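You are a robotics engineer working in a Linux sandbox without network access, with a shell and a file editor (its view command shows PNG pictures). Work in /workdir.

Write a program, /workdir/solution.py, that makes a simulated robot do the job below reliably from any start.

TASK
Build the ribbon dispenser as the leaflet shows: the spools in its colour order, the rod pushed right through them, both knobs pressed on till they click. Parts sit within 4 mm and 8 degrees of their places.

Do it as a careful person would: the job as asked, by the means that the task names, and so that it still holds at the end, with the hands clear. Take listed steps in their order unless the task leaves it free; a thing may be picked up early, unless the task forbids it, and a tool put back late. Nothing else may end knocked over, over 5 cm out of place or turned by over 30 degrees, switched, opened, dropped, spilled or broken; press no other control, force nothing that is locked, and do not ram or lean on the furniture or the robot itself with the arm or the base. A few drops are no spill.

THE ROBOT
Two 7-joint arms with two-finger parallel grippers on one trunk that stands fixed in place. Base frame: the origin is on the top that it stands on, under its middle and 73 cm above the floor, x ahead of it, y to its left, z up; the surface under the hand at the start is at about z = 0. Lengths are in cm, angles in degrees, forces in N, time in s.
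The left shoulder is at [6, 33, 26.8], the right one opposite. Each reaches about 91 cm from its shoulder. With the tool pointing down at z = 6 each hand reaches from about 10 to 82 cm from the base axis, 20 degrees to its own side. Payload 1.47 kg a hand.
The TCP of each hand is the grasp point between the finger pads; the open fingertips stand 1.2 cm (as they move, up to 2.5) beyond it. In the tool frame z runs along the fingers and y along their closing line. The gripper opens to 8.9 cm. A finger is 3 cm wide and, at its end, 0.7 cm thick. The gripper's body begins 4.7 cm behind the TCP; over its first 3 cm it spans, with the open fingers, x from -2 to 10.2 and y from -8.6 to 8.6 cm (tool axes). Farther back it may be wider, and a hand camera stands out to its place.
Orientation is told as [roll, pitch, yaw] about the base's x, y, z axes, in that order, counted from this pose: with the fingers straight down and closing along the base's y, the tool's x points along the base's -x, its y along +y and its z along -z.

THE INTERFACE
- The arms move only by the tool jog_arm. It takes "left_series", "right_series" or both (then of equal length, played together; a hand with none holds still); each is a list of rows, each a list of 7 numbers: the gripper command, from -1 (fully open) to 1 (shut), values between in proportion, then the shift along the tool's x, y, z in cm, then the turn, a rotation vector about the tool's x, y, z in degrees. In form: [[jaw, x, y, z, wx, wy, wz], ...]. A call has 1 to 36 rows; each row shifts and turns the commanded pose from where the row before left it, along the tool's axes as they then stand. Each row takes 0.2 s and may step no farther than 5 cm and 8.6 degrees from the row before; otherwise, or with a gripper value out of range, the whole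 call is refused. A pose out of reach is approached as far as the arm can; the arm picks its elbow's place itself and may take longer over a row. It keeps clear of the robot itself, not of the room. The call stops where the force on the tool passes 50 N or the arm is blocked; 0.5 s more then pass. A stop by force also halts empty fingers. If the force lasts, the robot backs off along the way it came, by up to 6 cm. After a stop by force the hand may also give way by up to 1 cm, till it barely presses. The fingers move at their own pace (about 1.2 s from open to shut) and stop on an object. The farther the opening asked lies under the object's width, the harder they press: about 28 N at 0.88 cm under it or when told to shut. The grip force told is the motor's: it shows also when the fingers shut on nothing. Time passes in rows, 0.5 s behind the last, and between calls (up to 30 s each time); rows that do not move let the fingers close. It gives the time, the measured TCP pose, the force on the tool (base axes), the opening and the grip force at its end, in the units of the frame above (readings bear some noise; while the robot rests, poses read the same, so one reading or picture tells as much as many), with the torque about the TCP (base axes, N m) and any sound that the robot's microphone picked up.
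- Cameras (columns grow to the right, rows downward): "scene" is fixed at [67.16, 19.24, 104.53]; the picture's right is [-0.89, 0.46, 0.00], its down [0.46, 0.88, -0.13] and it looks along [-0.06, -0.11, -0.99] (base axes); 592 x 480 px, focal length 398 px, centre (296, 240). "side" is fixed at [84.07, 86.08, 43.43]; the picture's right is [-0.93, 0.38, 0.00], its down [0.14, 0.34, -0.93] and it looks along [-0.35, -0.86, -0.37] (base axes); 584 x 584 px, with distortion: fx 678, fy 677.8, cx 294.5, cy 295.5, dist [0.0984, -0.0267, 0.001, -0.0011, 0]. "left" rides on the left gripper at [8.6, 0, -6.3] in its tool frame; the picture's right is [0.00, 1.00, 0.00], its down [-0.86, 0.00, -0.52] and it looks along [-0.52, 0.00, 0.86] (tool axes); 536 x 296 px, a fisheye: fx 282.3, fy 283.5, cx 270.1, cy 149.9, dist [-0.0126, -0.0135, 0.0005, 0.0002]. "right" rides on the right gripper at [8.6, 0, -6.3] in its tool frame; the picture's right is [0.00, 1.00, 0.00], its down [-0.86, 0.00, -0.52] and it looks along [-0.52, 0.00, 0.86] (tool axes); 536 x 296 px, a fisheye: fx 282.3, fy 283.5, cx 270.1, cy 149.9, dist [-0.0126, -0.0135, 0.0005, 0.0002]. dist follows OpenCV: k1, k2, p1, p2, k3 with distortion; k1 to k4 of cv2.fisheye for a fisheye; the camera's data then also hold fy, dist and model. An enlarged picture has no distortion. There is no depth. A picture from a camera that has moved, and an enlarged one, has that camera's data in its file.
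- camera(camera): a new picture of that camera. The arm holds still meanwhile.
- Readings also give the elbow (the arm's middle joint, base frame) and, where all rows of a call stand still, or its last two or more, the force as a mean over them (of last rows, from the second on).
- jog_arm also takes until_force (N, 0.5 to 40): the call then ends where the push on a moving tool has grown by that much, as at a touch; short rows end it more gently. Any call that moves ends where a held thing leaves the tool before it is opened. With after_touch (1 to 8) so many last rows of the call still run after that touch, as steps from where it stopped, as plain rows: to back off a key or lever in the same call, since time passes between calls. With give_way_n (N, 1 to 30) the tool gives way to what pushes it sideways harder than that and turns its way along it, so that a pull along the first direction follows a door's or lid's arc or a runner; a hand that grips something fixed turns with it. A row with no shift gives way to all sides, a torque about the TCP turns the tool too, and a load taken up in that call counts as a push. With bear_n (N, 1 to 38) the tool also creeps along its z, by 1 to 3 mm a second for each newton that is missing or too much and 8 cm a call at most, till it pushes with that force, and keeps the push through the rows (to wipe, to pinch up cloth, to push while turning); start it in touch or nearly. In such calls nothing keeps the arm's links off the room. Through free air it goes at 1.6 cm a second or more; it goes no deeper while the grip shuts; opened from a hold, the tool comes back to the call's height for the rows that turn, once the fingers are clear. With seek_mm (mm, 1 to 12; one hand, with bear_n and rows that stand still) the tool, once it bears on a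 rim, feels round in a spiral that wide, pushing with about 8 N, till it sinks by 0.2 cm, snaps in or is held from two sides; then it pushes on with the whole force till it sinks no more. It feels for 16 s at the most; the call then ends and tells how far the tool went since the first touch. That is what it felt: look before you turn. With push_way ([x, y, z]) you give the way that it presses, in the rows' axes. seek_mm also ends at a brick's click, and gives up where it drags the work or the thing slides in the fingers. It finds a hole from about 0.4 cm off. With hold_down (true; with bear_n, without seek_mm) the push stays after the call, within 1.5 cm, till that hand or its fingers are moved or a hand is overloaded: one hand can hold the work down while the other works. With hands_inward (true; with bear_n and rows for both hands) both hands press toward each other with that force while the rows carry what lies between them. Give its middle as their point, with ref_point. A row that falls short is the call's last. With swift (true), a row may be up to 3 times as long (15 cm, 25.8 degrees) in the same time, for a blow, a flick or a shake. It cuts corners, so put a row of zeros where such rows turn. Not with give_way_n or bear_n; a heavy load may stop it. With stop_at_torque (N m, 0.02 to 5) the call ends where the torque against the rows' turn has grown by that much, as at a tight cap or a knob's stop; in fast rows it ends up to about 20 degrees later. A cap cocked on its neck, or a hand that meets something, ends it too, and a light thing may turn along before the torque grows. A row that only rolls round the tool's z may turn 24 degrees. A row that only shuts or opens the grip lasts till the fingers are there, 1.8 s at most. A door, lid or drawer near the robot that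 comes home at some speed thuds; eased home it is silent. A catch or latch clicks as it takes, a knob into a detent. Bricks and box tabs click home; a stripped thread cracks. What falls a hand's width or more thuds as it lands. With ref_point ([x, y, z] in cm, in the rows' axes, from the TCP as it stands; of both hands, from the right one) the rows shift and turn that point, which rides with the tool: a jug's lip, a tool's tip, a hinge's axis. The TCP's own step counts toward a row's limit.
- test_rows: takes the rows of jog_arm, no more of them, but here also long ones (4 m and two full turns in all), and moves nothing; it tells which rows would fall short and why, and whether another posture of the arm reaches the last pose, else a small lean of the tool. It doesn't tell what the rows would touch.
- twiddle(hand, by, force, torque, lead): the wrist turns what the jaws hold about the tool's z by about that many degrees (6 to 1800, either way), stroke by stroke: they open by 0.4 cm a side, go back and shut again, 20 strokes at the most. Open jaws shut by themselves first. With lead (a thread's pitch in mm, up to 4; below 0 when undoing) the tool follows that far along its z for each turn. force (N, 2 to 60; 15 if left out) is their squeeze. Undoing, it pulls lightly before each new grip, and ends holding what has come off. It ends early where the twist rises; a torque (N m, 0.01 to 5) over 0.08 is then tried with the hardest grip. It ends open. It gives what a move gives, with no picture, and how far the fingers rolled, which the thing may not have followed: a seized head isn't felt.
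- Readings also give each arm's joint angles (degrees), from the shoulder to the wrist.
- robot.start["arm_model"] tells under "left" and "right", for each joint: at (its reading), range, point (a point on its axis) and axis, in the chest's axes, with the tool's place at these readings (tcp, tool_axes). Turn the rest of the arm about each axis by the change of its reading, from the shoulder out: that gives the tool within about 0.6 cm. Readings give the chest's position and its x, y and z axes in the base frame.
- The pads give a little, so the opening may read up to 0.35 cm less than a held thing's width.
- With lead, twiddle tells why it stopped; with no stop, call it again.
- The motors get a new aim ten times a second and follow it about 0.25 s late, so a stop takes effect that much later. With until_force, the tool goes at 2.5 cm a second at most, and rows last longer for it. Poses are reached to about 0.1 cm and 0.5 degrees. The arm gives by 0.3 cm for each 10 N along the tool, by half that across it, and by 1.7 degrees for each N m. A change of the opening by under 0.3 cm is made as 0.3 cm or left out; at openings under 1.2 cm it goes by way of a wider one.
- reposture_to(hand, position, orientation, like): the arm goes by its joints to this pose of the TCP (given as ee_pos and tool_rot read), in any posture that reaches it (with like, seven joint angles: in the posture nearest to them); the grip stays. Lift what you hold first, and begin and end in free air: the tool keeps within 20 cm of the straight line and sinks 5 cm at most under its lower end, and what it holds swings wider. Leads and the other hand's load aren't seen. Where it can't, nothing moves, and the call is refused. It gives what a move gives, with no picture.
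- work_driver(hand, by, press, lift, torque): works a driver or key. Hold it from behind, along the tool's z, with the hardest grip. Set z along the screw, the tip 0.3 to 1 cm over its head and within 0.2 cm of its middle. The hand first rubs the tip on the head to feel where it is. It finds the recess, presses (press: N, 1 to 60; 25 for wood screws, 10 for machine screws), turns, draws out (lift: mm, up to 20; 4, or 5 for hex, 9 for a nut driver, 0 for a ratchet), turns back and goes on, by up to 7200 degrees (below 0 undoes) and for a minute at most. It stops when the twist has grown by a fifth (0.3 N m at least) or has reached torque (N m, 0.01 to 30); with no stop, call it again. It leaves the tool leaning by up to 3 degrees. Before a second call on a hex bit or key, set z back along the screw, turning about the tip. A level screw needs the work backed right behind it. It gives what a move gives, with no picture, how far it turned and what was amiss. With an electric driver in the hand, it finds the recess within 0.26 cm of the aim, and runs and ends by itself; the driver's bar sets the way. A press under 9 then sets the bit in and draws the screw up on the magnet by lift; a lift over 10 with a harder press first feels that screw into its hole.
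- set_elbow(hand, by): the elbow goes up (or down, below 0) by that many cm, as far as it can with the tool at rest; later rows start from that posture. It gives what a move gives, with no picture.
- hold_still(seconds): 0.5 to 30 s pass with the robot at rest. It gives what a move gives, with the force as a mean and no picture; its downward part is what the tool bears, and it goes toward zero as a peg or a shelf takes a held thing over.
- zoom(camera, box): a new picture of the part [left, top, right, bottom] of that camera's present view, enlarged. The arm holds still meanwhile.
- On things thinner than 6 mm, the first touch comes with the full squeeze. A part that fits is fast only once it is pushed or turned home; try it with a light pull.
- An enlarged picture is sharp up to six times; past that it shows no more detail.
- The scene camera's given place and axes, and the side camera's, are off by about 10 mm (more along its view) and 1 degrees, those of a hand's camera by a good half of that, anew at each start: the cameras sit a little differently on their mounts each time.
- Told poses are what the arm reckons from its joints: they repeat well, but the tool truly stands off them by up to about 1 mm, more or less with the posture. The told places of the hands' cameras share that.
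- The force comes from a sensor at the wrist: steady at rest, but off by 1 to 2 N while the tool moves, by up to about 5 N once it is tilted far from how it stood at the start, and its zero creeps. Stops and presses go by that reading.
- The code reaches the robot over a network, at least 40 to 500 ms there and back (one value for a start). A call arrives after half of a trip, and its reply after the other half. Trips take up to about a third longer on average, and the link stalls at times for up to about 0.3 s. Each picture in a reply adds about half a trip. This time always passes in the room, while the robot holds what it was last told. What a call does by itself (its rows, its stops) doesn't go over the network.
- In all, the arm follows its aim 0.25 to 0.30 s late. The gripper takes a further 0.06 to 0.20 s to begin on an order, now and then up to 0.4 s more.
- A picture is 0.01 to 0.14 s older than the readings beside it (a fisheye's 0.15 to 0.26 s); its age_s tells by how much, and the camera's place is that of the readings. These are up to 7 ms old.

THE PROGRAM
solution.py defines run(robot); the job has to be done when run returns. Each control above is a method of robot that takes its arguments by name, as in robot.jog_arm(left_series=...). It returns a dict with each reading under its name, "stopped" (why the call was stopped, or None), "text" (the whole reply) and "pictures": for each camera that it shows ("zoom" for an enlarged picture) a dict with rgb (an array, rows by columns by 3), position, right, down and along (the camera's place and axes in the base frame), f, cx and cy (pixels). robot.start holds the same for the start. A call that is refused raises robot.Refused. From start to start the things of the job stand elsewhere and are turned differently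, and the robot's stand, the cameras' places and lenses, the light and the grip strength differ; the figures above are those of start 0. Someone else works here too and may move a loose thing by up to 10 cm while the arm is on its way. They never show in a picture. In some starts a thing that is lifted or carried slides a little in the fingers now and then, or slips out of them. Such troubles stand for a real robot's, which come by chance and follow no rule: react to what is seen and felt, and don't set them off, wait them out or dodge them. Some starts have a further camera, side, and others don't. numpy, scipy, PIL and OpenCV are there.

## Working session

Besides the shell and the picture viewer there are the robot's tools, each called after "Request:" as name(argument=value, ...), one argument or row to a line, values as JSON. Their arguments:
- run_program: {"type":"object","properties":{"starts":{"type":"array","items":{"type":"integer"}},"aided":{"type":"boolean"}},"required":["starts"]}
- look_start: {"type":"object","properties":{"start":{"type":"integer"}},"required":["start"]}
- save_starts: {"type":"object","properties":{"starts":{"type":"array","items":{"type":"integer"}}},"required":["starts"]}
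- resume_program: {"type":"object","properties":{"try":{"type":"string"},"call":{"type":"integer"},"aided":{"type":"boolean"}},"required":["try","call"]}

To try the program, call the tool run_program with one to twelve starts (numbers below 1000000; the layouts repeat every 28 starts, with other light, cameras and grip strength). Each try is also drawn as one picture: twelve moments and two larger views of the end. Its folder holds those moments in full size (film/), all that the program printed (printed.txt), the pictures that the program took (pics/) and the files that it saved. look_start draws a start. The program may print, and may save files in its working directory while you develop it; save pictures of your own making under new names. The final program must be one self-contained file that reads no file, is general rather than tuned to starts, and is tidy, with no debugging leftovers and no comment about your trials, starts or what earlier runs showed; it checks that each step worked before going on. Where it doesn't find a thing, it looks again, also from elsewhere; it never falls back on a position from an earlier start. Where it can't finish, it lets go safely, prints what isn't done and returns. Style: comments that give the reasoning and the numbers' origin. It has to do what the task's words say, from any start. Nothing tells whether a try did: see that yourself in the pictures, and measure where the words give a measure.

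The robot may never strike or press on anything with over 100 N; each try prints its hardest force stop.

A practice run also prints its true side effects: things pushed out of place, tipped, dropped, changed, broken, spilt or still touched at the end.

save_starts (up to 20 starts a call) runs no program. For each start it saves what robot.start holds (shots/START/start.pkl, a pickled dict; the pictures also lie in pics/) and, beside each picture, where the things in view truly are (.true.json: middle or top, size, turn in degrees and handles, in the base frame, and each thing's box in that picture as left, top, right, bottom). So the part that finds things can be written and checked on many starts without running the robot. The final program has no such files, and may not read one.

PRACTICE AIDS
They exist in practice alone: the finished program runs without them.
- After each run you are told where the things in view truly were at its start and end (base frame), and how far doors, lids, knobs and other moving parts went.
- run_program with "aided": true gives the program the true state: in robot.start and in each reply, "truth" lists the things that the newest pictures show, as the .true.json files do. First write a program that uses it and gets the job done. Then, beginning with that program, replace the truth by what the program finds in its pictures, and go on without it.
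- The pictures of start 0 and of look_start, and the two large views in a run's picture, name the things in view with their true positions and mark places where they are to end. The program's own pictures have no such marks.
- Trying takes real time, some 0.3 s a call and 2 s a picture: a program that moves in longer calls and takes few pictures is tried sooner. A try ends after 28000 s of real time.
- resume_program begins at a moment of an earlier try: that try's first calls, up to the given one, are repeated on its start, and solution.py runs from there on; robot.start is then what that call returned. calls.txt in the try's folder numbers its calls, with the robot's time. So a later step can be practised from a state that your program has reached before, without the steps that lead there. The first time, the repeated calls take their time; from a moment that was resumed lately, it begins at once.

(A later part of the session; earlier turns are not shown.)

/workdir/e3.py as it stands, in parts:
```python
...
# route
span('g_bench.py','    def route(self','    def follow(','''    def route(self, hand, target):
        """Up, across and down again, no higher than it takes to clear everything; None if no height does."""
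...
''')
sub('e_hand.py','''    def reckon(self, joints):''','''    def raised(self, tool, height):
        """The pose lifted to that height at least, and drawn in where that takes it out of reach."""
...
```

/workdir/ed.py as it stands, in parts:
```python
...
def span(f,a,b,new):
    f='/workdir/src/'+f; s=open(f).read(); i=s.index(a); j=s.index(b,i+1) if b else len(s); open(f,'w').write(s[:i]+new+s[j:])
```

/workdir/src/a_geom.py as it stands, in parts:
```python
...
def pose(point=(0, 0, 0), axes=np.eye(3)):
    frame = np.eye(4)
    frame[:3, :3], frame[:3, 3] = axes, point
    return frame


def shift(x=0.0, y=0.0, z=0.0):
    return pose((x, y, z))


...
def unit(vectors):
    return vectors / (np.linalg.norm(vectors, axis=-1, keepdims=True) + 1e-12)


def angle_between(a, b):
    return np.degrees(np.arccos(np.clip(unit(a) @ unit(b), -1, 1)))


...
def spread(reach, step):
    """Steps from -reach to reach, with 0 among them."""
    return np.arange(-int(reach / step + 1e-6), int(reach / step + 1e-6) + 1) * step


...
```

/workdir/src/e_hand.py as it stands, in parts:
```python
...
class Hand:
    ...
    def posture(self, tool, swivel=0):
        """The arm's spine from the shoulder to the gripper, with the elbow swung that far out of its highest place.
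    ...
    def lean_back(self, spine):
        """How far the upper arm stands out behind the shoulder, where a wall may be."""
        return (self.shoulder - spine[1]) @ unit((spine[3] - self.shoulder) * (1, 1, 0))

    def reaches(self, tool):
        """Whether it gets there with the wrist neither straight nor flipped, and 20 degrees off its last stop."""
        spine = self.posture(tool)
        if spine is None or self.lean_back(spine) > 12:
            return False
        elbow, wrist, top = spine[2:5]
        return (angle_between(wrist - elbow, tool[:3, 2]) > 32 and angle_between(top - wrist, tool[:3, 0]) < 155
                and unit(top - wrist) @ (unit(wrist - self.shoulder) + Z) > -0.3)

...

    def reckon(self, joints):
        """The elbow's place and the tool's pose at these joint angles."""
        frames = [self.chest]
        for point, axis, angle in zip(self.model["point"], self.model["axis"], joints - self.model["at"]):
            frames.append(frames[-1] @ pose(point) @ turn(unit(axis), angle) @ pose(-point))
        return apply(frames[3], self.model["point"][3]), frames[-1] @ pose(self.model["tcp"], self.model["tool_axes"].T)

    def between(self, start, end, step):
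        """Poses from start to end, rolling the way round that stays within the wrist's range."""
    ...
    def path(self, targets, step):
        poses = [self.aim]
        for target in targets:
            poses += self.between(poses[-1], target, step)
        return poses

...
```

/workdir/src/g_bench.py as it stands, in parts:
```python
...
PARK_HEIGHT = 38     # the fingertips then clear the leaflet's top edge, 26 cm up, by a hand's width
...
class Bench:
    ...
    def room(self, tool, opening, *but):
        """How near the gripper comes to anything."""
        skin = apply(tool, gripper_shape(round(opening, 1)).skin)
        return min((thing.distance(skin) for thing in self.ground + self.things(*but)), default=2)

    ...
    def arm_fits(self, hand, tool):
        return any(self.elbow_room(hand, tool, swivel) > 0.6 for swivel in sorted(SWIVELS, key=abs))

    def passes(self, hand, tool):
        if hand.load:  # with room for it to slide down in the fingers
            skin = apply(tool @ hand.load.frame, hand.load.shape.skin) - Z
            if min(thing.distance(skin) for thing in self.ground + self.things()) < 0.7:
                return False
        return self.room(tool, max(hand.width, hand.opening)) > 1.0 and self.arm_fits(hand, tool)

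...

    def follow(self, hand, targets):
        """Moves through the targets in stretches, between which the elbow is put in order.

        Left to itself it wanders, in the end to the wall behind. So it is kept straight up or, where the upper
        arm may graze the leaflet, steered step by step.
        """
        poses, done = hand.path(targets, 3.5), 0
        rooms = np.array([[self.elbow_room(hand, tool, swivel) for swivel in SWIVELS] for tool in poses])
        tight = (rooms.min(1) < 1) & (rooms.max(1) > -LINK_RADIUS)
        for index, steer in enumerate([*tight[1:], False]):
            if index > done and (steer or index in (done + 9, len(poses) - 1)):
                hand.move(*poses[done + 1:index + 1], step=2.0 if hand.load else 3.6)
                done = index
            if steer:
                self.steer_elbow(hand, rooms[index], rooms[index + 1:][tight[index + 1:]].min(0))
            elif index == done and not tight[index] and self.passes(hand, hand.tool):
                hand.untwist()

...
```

```bash
cd /workdir && cat src/i_job.py
```

```text
# --------------------------------------------------------------------------------------------------
# Building
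# --------------------------------------------------------------------------------------------------

# Where to aim, in units of what a chamfer takes up: twice straight at the place, then at two rings round it.
AIMS = [(0, 0)] * 2 + [(radius * np.cos(angle), radius * np.sin(angle)) for radius, first in ((1, 90), (2, 0))
                       for angle in np.radians(first + np.array([0, 180, 60, 240, 120, 300]))]
LIGHT_TOUCH = 4   # N: above the sensor's error in motion, below the 6 N at which the mat begins to slide
FIRM_TOUCH = 9    # N: slides a part down a chamfer
CLICK_FORCE = 42  # N: push fits take up to about 35 N; the arm stops itself at 50
LOCKED_BY = {SPOOLS: RODS, PLATES: RODS, BARS: KNOBS}


class Builder(Finder):

    # ---- Choosing a grasp

    def plan(self, part, start, goal):
        """The hand, the grasp, and the tool's poses for taking the part and for setting it at the goal; or None."""
        def options(hand, frame, grasp):
            tools = [frame @ grasp.tool for frame in part.alike(frame)]
            return [(angle_between(tool[:3, 2], -Z), hand.lean_and_roll(tool)[1], tool) for tool in tools
                    if tool[2, 2] < -0.5 and hand.reaches(tool)]

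        def usable(hand, tool, width, margin):
            if id(tool) not in checked:
                checked[id(tool)] = (
                    self.room(tool, width, part) > 0.1 and self.arm_fits(hand, tool)
                    and all(self.arm_fits(hand, shift(z=up) @ tool @ shift(z=-back)) for up, back in ((5, 0), (0, 5)))
                    and all(self.room(tool @ shift(z=-back), width + margin, part) > 0.1 for back in (0, 1.5, 3, 5)))
            return checked[id(tool)]

        plans, checked = [], {}
        far_end = apply(goal, ROD_LENGTH * Y) if part.kind is RODS else start[:3, 3]
        open_side = self.base.frame[:3, :3] @ part.open_side
        for hand, grasp in itertools.product(self.hands, part.kind.grasps):
            # Best are the nearer hand, upright fingers, a wrist far from its stops and a camera with a free view.
            cost = grasp.cost + np.linalg.norm(far_end - hand.shoulder) / 10
            plans += [(cost + (lean0 + lean1) / 10 + abs(roll1 - roll0) / 120 + (max(abs(roll0), abs(roll1)) / 150) ** 4
                       - 0.7 * place[:3, 0] @ open_side, hand, grasp, pick, place)
                      for (lean0, roll0, pick), (lean1, roll1, place)
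                      in itertools.product(options(hand, start, grasp), options(hand, goal, grasp))]
        for cost, hand, grasp, pick, place in sorted(plans, key=lambda plan: plan[0]):
            if usable(hand, place, grasp.width, 0.6) and usable(hand, pick, grasp.width, 1.2):
                log('plan', part.name, hand.side, cost, hand.lean_and_roll(pick), hand.lean_and_roll(place), len(plans), len(checked))
                return hand, grasp, pick, place
        return None

    def tool_for(self, hand, part, goal, near):
        """The tool's pose, near the given one, that brings the held part to the goal."""
        return part.nearest_alike(goal, near @ hand.load.frame) @ inverse(hand.load.frame)

    # ---- Close looks

    def measure(self, hand, part, doubt):
        """The part's exact place, from just over it. One view tells depth poorly: doubt is that of its known height."""
        skin = apply(part.frame, part.shape.skin)
        view = hand.look(surroundings(skin[np.linalg.norm((skin - hand.tool[:3, 3])[:, :2], axis=1) < 11], 0.7))
        fit = best_fit(part.shape, [part.frame], grid(spread(1, 0.1), spread(1, 0.1), spread(doubt, 0.2)), [view],
                       (0.5, 0.5, doubt, 0.3, 0.3, 3), self.things(part), blur=0.08, pivot=pose(part.point))
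        log('measure', part.name, fit.quality, fit.point, difference(part.frame, fit.frame))
        if fit.quality < SEEN:
            raise Mishap(f"the {part.name} isn't where it should be")
        part.frame = fit.frame

    def measure_load(self, hand, tilt=24):
        """How the held part sits. Between the flat pads it can only slide, or turn about their closing line."""
        load = hand.load
        view = hand.look(apply(hand.tool, np.vstack([apply(load.frame, load.shape.skin), grid((-1, 5), (-3, 3), (0, 5))])))
        held, pivot = hand.tool @ load.frame, hand.tool @ shift(z=1.5)
        slack = np.array([0.3, 0.08, 0.3, 0.3, tilt / 8, 0.3])
        fit = Fit(load.shape, held, [view], slack * (1, 1, 0.03, 1, 1, 1), self.things(), 0.15, pivot)
        slid = best_fit(load.shape, [pivot @ turn(Y, angle) @ inverse(pivot) @ held for angle in spread(tilt, 2)],
                        grid(spread(1.5, 0.1), [0], spread(1.5, 0.1)) @ hand.tool[:3, :3].T, [view], slack,
                        self.things(), blur=0.08, pivot=pivot)
        log(' load', fit.quality, difference(pivot, fit.frame @ inverse(held) @ pivot), slid.quality, difference(pivot, slid.frame @ inverse(held) @ pivot), hand.width)
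        if slid.quality > fit.quality + (0.02 if apart(slid.frame, fit.frame)[0] > 0.2 else 0.08):
            fit = slid
        if fit.quality < SEEN or not hand.holding:
            raise Mishap("the held part isn't seen between the fingers")
        load.frame = inverse(hand.tool) @ fit.frame
        return view

    def measure_base(self, hand, views, mark, doubt=0.02):
        """The base has play in its cleats and the mat may creep: its place anew, and its heading, in doubt by so much.

        The mark is what is looked for: the base itself, or a part that sits on it without play.
        """
        screens = self.things(mark) + ([Thing(hand.load.shape, hand.tool @ hand.load.frame)] if hand.load else [])
        slack, pivot = (0.05, 0.05, 1e-4, 1e-4, 1e-4, doubt), pose(hand.tool[:3, 3])
        guess = hand.base @ inverse(self.base.frame) @ mark.frame
        fit = Fit(mark.shape, guess, views, slack, screens, 0.07, pivot)
        moved = best_fit(mark.shape, [pivot @ turn(Z, spin) @ inverse(pivot) @ guess for spin in spread(2 * doubt, 0.25)],
                         grid(spread(0.6, 0.04), spread(0.6, 0.04), [0]), views, slack, screens, blur=0.03, pivot=pivot)
        log(' base', fit.quality, fit.count, difference(guess, fit.frame)[[0, 1, 5]], moved.quality, difference(guess, moved.frame)[[0, 1, 5]])
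        if moved.quality > fit.quality + 0.03:
            fit = moved
        if fit.quality > SEEN:
            self.move_base(fit.frame @ inverse(guess))
        elif fit.quality < 0.2 and fit.count > 80:
            raise Mishap("the base isn't where it was")

    # ---- Taking and setting down

    def pick(self, hand, part, grasp, tool):
        hand.opening = grasp.width + 1.2
        self.travel(hand, tool @ shift(z=-5))
        before = part.frame
        self.measure(hand, part, 0.02)
        tool = part.nearest_alike(part.frame, before) @ inverse(before) @ tool
        stopped = (hand.feel(tool @ shift(z=-4), tool @ shift(z=-0.6), force=6, step=0.5)
                   or hand.feel(tool, force=6, step=0.2))
        log(' at', stopped, difference(tool, hand.tool), hand.force)
        if apart(hand.tool, tool)[0] > 0.4:
            raise Mishap(f"the fingers met something on the way to the {part.name}")
        if stopped:  # on the mat
            hand.move(shift(z=0.15) @ hand.tool)
        hand.set_opening(grasp.width - 1.0)
        log(' grip', hand.width, hand.force)
        if not -0.4 < hand.width - grasp.width < 0.2:  # the pads give
            hand.set_opening(grasp.width + 1.2)
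            raise Mishap(f"the fingers missed the {part.name}")
        hand.load, part.frame = Thing(part.shape, inverse(hand.tool) @ part.frame), None

    def lift(self, hand, part):
        if hand.feel(shift(z=2.5) @ hand.aim, force=FIRM_TOUCH + 3, step=0.5):
            self.let_go(hand, part)
            raise Mishap(f"the {part.name} is stuck")

    def lower(self, hand, part, seat, place):
        """Sets the held part into its pocket or on to its pins: by sight, and then by feel."""
        def height():
            return part.off(hand.tool @ hand.load.frame, hand.base @ seat)[1]

        up, lever = shift(z=part.kind.hover), part.shape.bounds.half.max()
        mark = next((other for other in self.parts if other.kind is BARS and other.done), self.base)  # it hides the base
        place = self.tool_for(hand, part, hand.base @ seat, place)
        self.travel(hand, shift(z=1.5) @ up @ place)
        for x, y in AIMS:
            if hand.feel(up @ place, force=6, step=0.4):  # it has slid down in the fingers
                hand.move(shift(z=0.7) @ hand.tool)
            self.measure_base(hand, [self.measure_load(hand), hand.look()], mark)
            goal = hand.base @ shift(0.13 * x, 0.13 * y) @ seat @ turn(Z, 0.5 * x * np.sign(y))
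            place = self.tool_for(hand, part, goal, place)
            hand.settle(up @ place, lever)
            log(' hover', difference(up @ place, hand.tool))
            touched = hand.feel(shift(z=-0.3 - part.kind.hover) @ hand.aim, force=LIGHT_TOUCH, step=0.15)
            log(' down', touched, height(), difference(place, hand.tool), hand.force)
            if height() > 0.2:
                hand.press(FIRM_TOUCH, floor=place[2, 3] + 0.2)
                self.measure_load(hand)
                log(' pressed', height())
            elif not touched:
                self.measure_load(hand)
            if height() < part.kind.caught:
                return
        raise Mishap(f"the {part.name} doesn't go in")

    def let_go(self, hand, part):
        part.frame, hand.load = hand.tool @ hand.load.frame, None
        hand.set_opening(hand.width + 0.65)
        hand.move(hand.tool @ shift(z=-5), step=1.0)

    # ---- The rod

    def rod_place(self, base, rod, frame):
        """Where the rod's handle and its tip are, from the mouth of the first hole: y is outward along the axis."""
        return apply(inverse(base @ rod.seat) @ frame, [0 * Y, -ROD_LENGTH * Y])

    def point_rod(self, hand, tip):
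        """Notes that the held rod points at this place."""
        hand.load.frame = hand.load.frame @ swing(-Y, apply(inverse(hand.tool @ hand.load.frame), tip))

    def sight_tip(self, hand, rod):
        """The rod's tip is out of its own hand's sight, so the other hand looks how it stands to the first hole."""
        helper, plate = next(other for other in self.hands if other is not hand), self.parts[self.parts.index(rod) - 1]
        tip = helper.base @ inverse(hand.base) @ hand.tool @ hand.load.frame @ shift(y=-ROD_LENGTH)
        views = [helper.look(surroundings(tip[:3, 3] - tip[:3, 1], 2.5))
                 for yaws, pitches in (((30, 15, 45, 150), (20, 5)), ((100, 80, 120, 150), (0, -15)))
                 if self.go_and_see(helper, tip[:3, 3], self.yaws(*yaws), pitches, 19, alone=False)]
        self.park(helper)
        if len(views) < 2:
            return
        hole = best_fit(PLATE, [helper.base @ plate.seat], grid(*[spread(0.3, 0.06)] * 3), views,
                        (0.1, 0.1, 0.1, 0.3, 0.3, 0.3), self.things(plate), blur=0.05)
        seen = best_fit(ROD_TIP, [tip], grid(spread(1, 0.1), spread(0.5, 0.1), spread(2, 0.1)) @ tip[:3, :3].T, views,
                        (0.2, 0.2, 0.2, 0.1, 0.1, 0.1), self.things(), blur=0.06)
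        log(' tip', hole.quality, difference(helper.base @ plate.seat, hole.frame)[:3], seen.quality, difference(tip, seen.frame)[:3])
        for k, view in enumerate(views): save_view(view, [hole, seen], f'tip{self.robot.n}_{k}')
        if min(hole.quality, seen.quality) > SEEN:
            self.point_rod(hand, (hand.base @ plate.seat)[:3, 3] + seen.point - hole.point)

    def thread(self, hand, rod, place):
        """Pushes the rod through the row, a hand's width at a time, till its handle meets the plate."""
        def ends():
            return self.rod_place(hand.base, rod, hand.tool @ hand.load.frame)

        def tool(out, x=0, z=0):
            """With the handle on the axis and that far out, and the tip that far aside."""
            goal = hand.base @ rod.seat @ shift(y=out) @ swing(-Y, np.array([x, -ROD_LENGTH, z]))
            return self.tool_for(hand, rod, goal, place)

        clear, misses = ROD_LENGTH + 1.2, 0
        handle, tip = ends()
        if not (tip[1] < 0 < handle[1] + 0.5 and np.hypot(tip[0], tip[2]) < 1.5):
            self.lift(hand, rod)
            self.travel(hand, tool(clear + 1))
            hand.move(tool(clear), step=0.3)
        while ends()[0][1] > 0.2:
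            if ends()[0][1] > 2.5:  # nearer, the plate hides the handle
                self.measure_load(hand, tilt=0.01)  # the gleam on the shaft would feign a tilt
            (_, out, _), tip = ends()
            if tip[1] > 0:
                hand.settle(tool(clear), 10)
                self.sight_tip(hand, rod)
            elif tip[2] < -0.2:  # the holes bear it up
                self.point_rod(hand, apply(hand.base @ rod.seat, (*tip[:2], -0.2)))
            aim = 0.3 * np.array(AIMS[misses % len(AIMS)])
            end, step = (max(out - 8.5, 0.8), 0.2) if out > 1.2 else (-0.25, 0.06)
            blocked = hand.feel(tool(max(out, ends()[0][1]), *aim), tool(end, *aim), force=LIGHT_TOUCH + misses / 4, step=step)
            log(' push', blocked, ends().round(2).tolist(), hand.force)
            if blocked and ends()[0][1] > 0.2:
                misses += 1
                hand.move(hand.tool @ hand.load.frame @ shift(y=1) @ inverse(hand.load.frame), step=0.3)
                if misses > 12:
                    raise Mishap("the rod doesn't go through")

    # ---- One part from its place to its seat

    def carry(self, part):
        if any(other.done and other.kind is LOCKED_BY.get(part.kind) for other in self.parts):
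            raise Lost(f"the {part.name} sits askew and is locked in")
        seat, (hand, grasp, tool, place) = self.next_move(part)
        self.pick(hand, part, grasp, tool)
        if part.kind is RODS and seat is part.seat:
            self.thread(hand, part, place)
            self.let_go(hand, part)
        else:
            self.lift(hand, part)
            self.lower(hand, part, seat, place)
            self.let_go(hand, part)
            part.frame = part.nearest_alike(hand.base @ seat, part.frame)
            self.measure(hand, part, part.kind.caught)

    def next_move(self, part):
        """To its seat or, where no grasp serves both places, to a free place from which it can be taken further."""
        base, homes = self.base.frame, self.free_homes(part)
        for place in [part.seat, *homes]:
            if plan := self.plan(part, part.frame, base @ place):
                return place, plan
        for place in self.open_places(part) if self.plan(part, part.frame, part.frame) else ():
            plan = self.plan(part, part.frame, base @ place)
            if plan and any(self.plan(part, base @ place, base @ further) for further in [part.seat, *homes]):
                return place, plan
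        raise Mishap(f"no grasp for the {part.name}")

    def free_homes(self, part):
        """Where parts of its kind lay at first and none lies now."""
        kin = [other for other in self.parts if other.kind is part.kind]
        taken = [other.point for other in kin if other.frame is not None]
        return [other.home for other in sorted(kin, key=lambda other: other is not part) if other.home is not None
                and all(np.linalg.norm((self.base.frame @ other.home)[:3, 3] - point) > 1.5 for point in taken)][:3]

    def open_places(self, part):
        """A dozen ways for it to lie on the most open spot of the mat."""
        spots = grid(range(0, 18, 2), range(-30, 31, 2), [-BASE_HEIGHT])
        room = np.min([thing.distances(apply(self.base.frame, spots)) for thing in self.things(part)], axis=0)
        return [pose(spots[room.argmax()]) @ rest for rest in part.kind.rests[::len(part.kind.rests) // 13 + 1]]

    def caught(self, part):
        """Whether it stands in its seat, though perhaps not all the way down."""
        beside, over = part.off(part.frame, self.base.frame @ part.seat)
        log(' off', part.name, beside, over)
        return beside < part.kind.play and over < part.kind.caught + 0.1

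    def press_home(self, part, force):
        """With shut fingers on its top; their height tells whether it is down."""
        hand = self.nearest_hand(part.point)
        top = apply(hand.base @ part.seat, part.shape.painted.mean(0) * (1, 1, 0)
                    + (part.shape.bounds.centre + part.shape.bounds.half) * Z)
        tools = [pose(top + fingertip(0) * Z) @ turn(Z, yaw) @ FINGERS_DOWN for yaw in self.yaws(0, 180)]
        tool = min(filter(hand.reaches, tools), key=lambda tool: abs(hand.lean_and_roll(tool)[1]), default=tools[0])
        hand.opening = 0
        self.travel(hand, shift(z=2.5) @ tool)
        hand.set_opening(0)
        hand.feel(shift(z=-0.5) @ tool, force=LIGHT_TOUCH, step=0.2)
        log(' top', hand.tool[2, 3] - tool[2, 3], hand.force)
        if hand.tool[2, 3] < tool[2, 3] + part.kind.caught + 0.1:
            hand.press(force, floor=tool[2, 3] - 0.5)
        over = hand.tool[2, 3] - tool[2, 3]
        log(' top', over, hand.clicks)
        hand.move(shift(z=4) @ tool, step=1.0)
        if abs(over) > 0.3:
            raise Mishap(f"the {part.name} isn't home")

    def install(self, part, sure=True):
        clicks = sum(hand.clicks for hand in self.hands)
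        for attempt in range(7):
            log('==', part.name, attempt, 'call', self.robot.n, 't', self.robot.t)
            try:
                if not sure or part.frame is None:
                    self.locate(part)
                if not self.caught(part):
                    self.carry(part)
                if not self.caught(part):
                    raise Mishap(f"the {part.name} isn't in its place yet")
                if part.kind is KNOBS:
                    self.press_home(part, CLICK_FORCE)
                    if sum(hand.clicks for hand in self.hands) == clicks:
                        self.press_home(part, CLICK_FORCE + 3)
                elif part.kind is BARS or part.off(part.frame, self.base.frame @ part.seat)[1] > 0.25:
                    self.press_home(part, FIRM_TOUCH + 3 * attempt)
                part.frame, part.done = self.base.frame @ part.seat, True
                return
            except (Mishap, self.robot.Refused) as mishap:
                log('MISHAP', mishap, self.robot.n)
                print(f"{part.name}: {mishap}")
                self.free_hands(part)
                sure = False
        raise Lost(f"the {part.name} can't be put in its place")

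    def put_back(self, hand, part):
        for place in self.free_homes(part) + self.open_places(part):
            tool = self.tool_for(hand, part, hand.base @ place, hand.tool)
            if hand.reaches(tool) and self.arm_fits(hand, tool) and self.room(tool, hand.width + 0.6) > 0.1:
                return self.lower(hand, part, place, tool)

    def free_hands(self, part):
        """After a mishap: sets down what is still held, and rises out of the work."""
        for hand in self.hands:
            with contextlib.suppress(Mishap, self.robot.Refused):
                if hand.load and hand.holding and part.kind is not RODS:
                    self.lift(hand, part)
                    self.put_back(hand, part)
            with contextlib.suppress(Mishap, self.robot.Refused):
                if hand.load and hand.holding:
                    hand.feel(shift(z=-hand.tool[2, 3]) @ hand.tool, force=LIGHT_TOUCH)
            with contextlib.suppress(Mishap, self.robot.Refused):
                if hand.load:
                    self.let_go(hand, part)
                elif hand not in self.away:
                    hand.move(hand.tool @ shift(z=-4), step=1.0)

    # ---- The whole job

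    def inspect(self, parts):
        """Looks along the base, takes its pose anew, and gives those of the parts that aren't seen in their seats."""
        hand, views = self.nearest_hand(apply(self.base.frame, ROD_LENGTH * Y)), []
        for y, yaw in ((-9, -35), (0, 0), (9, 35)):
            spot = apply(hand.base, (2, y, 1))
            if self.go_and_see(hand, spot, self.yaws(yaw, 0, -70, -110), (0, -20), 22):
                views.append(hand.look(apply(hand.base, grid((-4, 7), (y - 7, y + 7), [1]))))
        self.measure_base(hand, views, self.base, doubt=0.5)
        doubtful = []
        for part in parts:
            goal = hand.base @ part.seat
            fit = Fit(part.shape, goal, views, (0.2, 0.2, 0.2, 1, 1, 1), self.things(part))
            log(' inspect', part.name, fit.quality, fit.count, part.off(fit.frame, goal))
            if fit.quality < SEEN or max(part.off(fit.frame, goal)) > 0.3:
                doubtful.append(part)
        return doubtful

    def build(self):
        """In the leaflet's order, with a look at the work before the rod, after it, and at the end."""
        rod = next(index for index, part in enumerate(self.parts) if part.kind is RODS)
        for stage in (self.parts[:rod], [self.parts[rod]], self.parts):
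            for part in stage:
                if not part.done:
                    self.install(part)
            for part in self.inspect(stage):
                part.done = False
                self.install(part, sure=False)


def run(robot):
    robot = Spy(robot)
    builder = Builder(robot)
    try:
        builder.take_stock()
        builder.build()
    except (Lost, Mishap, robot.Refused) as trouble:
        print(f"Stopped: {trouble}")
    for hand in builder.hands:
        with contextlib.suppress(Mishap, robot.Refused):
            builder.park(hand)
    left = [part.name for part in builder.parts if not part.done] if builder.parts else ["all of it"]
    print(f"Not done: {', '.join(left)}." if left else "The dispenser is built.")
    log('END', robot.n, robot.t, [h.clicks for h in builder.hands])
```

```bash
cd /workdir && cp -r src src_ctx5 && cat > /tmp/e1.py <<'P'
import sys; sys.path.insert(0,'/workdir')
from ed import *
span('e_hand.py','    def reaches(self, tool):','    def reckon(self, joints):','''    def keeps_off_wall(self, tool, limit=11):
        spine = self.posture(tool)
        return spine is not None and self.lean_back(spine) < limit

    def reaches(self, tool):
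        """Whether it gets there with the wrist neither straight nor flipped, and 20 degrees off its last stop."""
        if not self.keeps_off_wall(tool):
            return False
        elbow, wrist, top = self.posture(tool)[2:5]
        return (angle_between(wrist - elbow, tool[:3, 2]) > 32 and angle_between(top - wrist, tool[:3, 0]) < 155
                and unit(top - wrist) @ (unit(wrist - self.shoulder) + Z) > -0.3)

    def raised(self, tool, height):
        """The pose lifted to that height at least, and drawn in or out where it lies too far or too near."""
        tool, out = shift(z=max(height - tool[2, 3], 0)) @ tool, unit((tool[:3, 3] - self.shoulder) * (1, 1, 0))
        return next(filter(self.keeps_off_wall, (pose(step * out) @ tool for step in sorted(spread(20, 1), key=abs))), tool)

''')
span('g_bench.py','        return self.room(tool, max(hand.width, hand.opening)) > 1.0','    def follow(','''        return (hand.keeps_off_wall(tool, 13) and self.room(tool, max(hand.width, hand.opening)) > 1.0
                and self.arm_fits(hand, tool))

    def route(self, hand, target):
        """Up, across and down again, no higher than it takes to clear everything; None if no height does."""
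        for height in np.arange(min(hand.tool[2, 3], target[2, 3]), PARK_HEIGHT + 5):
            start, end = (hand.raised(tool, height) for tool in (hand.tool, target))
            way = hand.between(start, end, 1.5)
            stops = [start, *[hand.raised(tool, 0) for tool in [way[len(way) // 2]] if not hand.keeps_off_wall(tool)], end]
            if all(self.passes(hand, tool) for leg in zip(stops, stops[1:]) for tool in hand.between(*leg, 1.5)):
                return stops
        return None

''')
P
python3 /tmp/e1.py && cat devlog.py dev_drop.py dev_sc.py && cat t5.py | head -80
```

```text
import pickle, time, traceback
np.set_printoptions(suppress=True, precision=2, linewidth=250)
_LOG = open('log.txt', 'w')
def log(*a):
    print(*[round(float(x), 2) if isinstance(x, (float, np.floating)) else 'STOP' if 'changed by as much' in str(x) else str(x).replace('np.float64', '').replace('array', '') for x in a], file=_LOG, flush=True)
class Spy:
    def __init__(s, robot):
        s.r = robot; s.start = robot.start; s.Refused = robot.Refused; s.n = 0; s.truth = None; s.t = 0; s.pics = 0; s.wall = {}; s.f = open('calls.pkl', 'wb'); s.t0 = time.time()
    def __getattr__(s, name):
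        f = getattr(s.r, name)
        def call(**k):
            t0 = time.time(); r = f(**k); s.n += 1; s.t = r.get('t', s.t)
            s.wall[name] = s.wall.get(name, 0) + time.time() - t0
            if r.get('truth'): s.truth = r['truth']
            if r.get('pictures'): s.pics += 1
            else:
                pickle.dump((s.n, name, k, {a: b for a, b in r.items() if a not in ('pictures', 'truth')}), s.f); s.f.flush()
                extra = [l for l in r['text'].split('\n') if l.strip() and not any(l.startswith(p) for p in ('t:', 'left_', 'right_', 'chest', 'truth', 'left joints allow', 'right joints allow', 'hardest press', 'stops so far')) and 'changed by as much' not in l]
                if extra: log('   #%d' % s.n, name, ' / '.join(extra)[:300])
            return r
        return call
def save_view(view, things, name, screens=()):
    im = np.exp(view.image @ np.linalg.inv(OPPONENT.T)) - 12
    im = np.ascontiguousarray(np.clip(im * 200 / np.percentile(im, 97), 0, 255).astype(np.uint8)[..., ::-1])
    for t in things:
        P, n = view.edges(t, screens)
        for p in view.project(P): cv2.circle(im, tuple(np.round(p * 8).astype(int)), 8, (0, 255, 0), -1, cv2.LINE_AA, 3)
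    cv2.imwrite(name + '.jpg', im)
_B = []
_init0 = Builder.__init__
def _init(self, robot):
    _init0(self, robot); _B.append(self)
Builder.__init__ = _init
_VF = open('views.pkl', 'wb')
def dump_state(b):
    return dict(base=b.base.frame, leaflet=[t.frame for t in b.leaflet], scene_fix=b.scene_fix, away=[h.side for h in b.away],
                holders=[([RACK.shape, PLATE_STAND.shape, ROD_RESTS.shape].index(h.shape), h.frame) for h in b.holders],
                parts=[(p.frame, p.home, p.done) for p in b.parts],
                hands=[dict(base=h.base, mount=h.mount, told_mount=h.told_mount, grey=h.grey, opening=h.opening, tool=h.tool, width=h.width,
                            load=h.load and ([SPOOL, PLATE, ROD, BAR, KNOB].index(h.load.shape), h.load.frame)) for h in b.hands])
_look0 = Hand.look
def _look(self, points=None):
    v = _look0(self, points)
    pickle.dump((self.robot.n, self.side, dump_state(_B[0])), _VF); _VF.flush()
    return v
Hand.look = _look
# staged drops, to exercise the recovery
def _truth(b, part):
    b.robot.camera(camera='scene')
    key = {SPOOLS: part.name.split()[0] + ' ribbon', PLATES: 'plate', RODS: 'rod', BARS: 'bar', KNOBS: 'knob'}[part.kind]
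    for t in b.robot.truth or []:
        if key in t['name']: log('TRUTH', t['name'], apply(inverse(b.base.frame), t['centre']), t.get('yaw'), t.get('tilt'))
_travel0 = Builder.travel
def _travel(self, hand, target, *a, **k):
    if hand.load and getattr(self, 'to_drop', None):
        part, self.to_drop = self.to_drop, None
        poses = hand.path(self.route(hand, target), 2.0)
        i = max(2, int(self.rng.uniform(0.1, 0.9) * (len(poses) - 2)))
        self.follow(hand, poses[1:i])
        op = hand.opening; hand.opening = hand.width + 0.8
        hand.jog(hand.steps_to(poses[i:i + 3], 2.1)); hand.set_opening(op)
        log('DROP', part.name, apply(inverse(self.base.frame), hand.tool[:3, 3]), 'call', self.robot.n)
        self.robot.hold_still(seconds=3); _truth(self, part)
        raise Mishap('staged')
    return _travel0(self, hand, target, *a, **k)
Builder.travel = _travel
def run(robot):
    robot = Spy(robot); b = Builder(robot)
    seed = int(robot.start['pictures']['scene']['rgb'].sum() % 100000); b.rng = np.random.default_rng(seed)
    b.take_stock()
    for i in SCENARIO(b.rng):
        part = b.to_drop = b.parts[abs(i) - 1]
        if i < 0: b.to_drop = None
        t0 = time.time()
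        try: b.install(part)
        except Lost as e: log('LOST', e); print('LOST', e)
        log('RESULT', part.name, part.done, robot.n, robot.t, 'wall', time.time() - t0); _truth(b, part)
    for h in b.hands: b.park(h)
SCENARIO = lambda rng: [1, 2, 11, -14, 15]
# offline planner test
exec(open('t4.py').read().split("if __name__")[0])
class Fake:
    def __init__(s,n): s.start=pickle.load(open(f'shots/{n}/start.pkl','rb'))
    def camera(s,camera): return s.start
def bench(s):
    b=Builder(Fake(s)); B,T=true_base(s); b.base.frame=B; b.ground=[Thing(MAT,B),Thing(TABLE,B)]
    p=b.robot.start['pictures']['scene']; v=View(p,told_camera(p))
    for d in glob.glob(f'runs/01[45]_start{s}'):
        p=loadpic(sorted(j for j in glob.glob(d+'/pics/*scene.json'))[1]); v=View(p,told_camera(p))
    l=find_leaflet(v)
    if l: b.set_leaflet(B@inverse(find_base(v).frame)@l.frame)
    else: print('no leaflet')
    for h in b.hands: h.base=B
    b.parts=parts_in_order(list(RIBBONS)); used=set()
    for p in b.parts:
        key,off={SPOOLS:(p.paint+' ribbon',(0,0,0)),PLATES:('plate',(0,0,.1)),RODS:('rod',(0,-12.75,0)),BARS:('bar',(0,0,0)),KNOBS:('knob',(0,0,.9))}[p.kind]
        T0=json.load(open('shots/0/pics/000_scene.true.json'))['things'];B0=true_base(0)[0]
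        i,t=[(i,t) for i,t in enumerate(T0) if key in t['name'] and i not in used][0];used.add(i)
        p.home=inverse(B0)@pose(np.subtract(t['centre'],off));p.frame=B@p.home
    b.holders=[Thing(h.shape,B@shift(x,y,-2.2)) for h,x,y in ((RACK,16.3,-27),(RACK,16.3,27),(PLATE_STAND,3,-27),(ROD_RESTS,12.9,-1.2))]
    return b
if __name__=='__main__':
  for s in map(int,sys.argv[1:]):
    b=bench(s);print('start',s)
    def log(*a): print(a[1],a[2],'%.1f'%a[3],a[4][0][:2].round(),round(a[4][1]),a[5][0][:2].round(),round(a[5][1]),a[6:],end=' ')
    for p in b.parts:
        t=time.time();r=b.plan(p,p.frame,b.base.frame@p.seat);p.frame=b.base.frame@p.seat
        if r: print('elbow',[round(max(b.elbow_room(r[0],x,w) for w in SWIVELS),1).item() if b.leaflet and max(b.elbow_room(r[0],x,w) for w in SWIVELS)<2.69 else '-' for x in r[2:]],'%.0fs'%(time.time()-t))
        else: print(p.name,'NONE')
```

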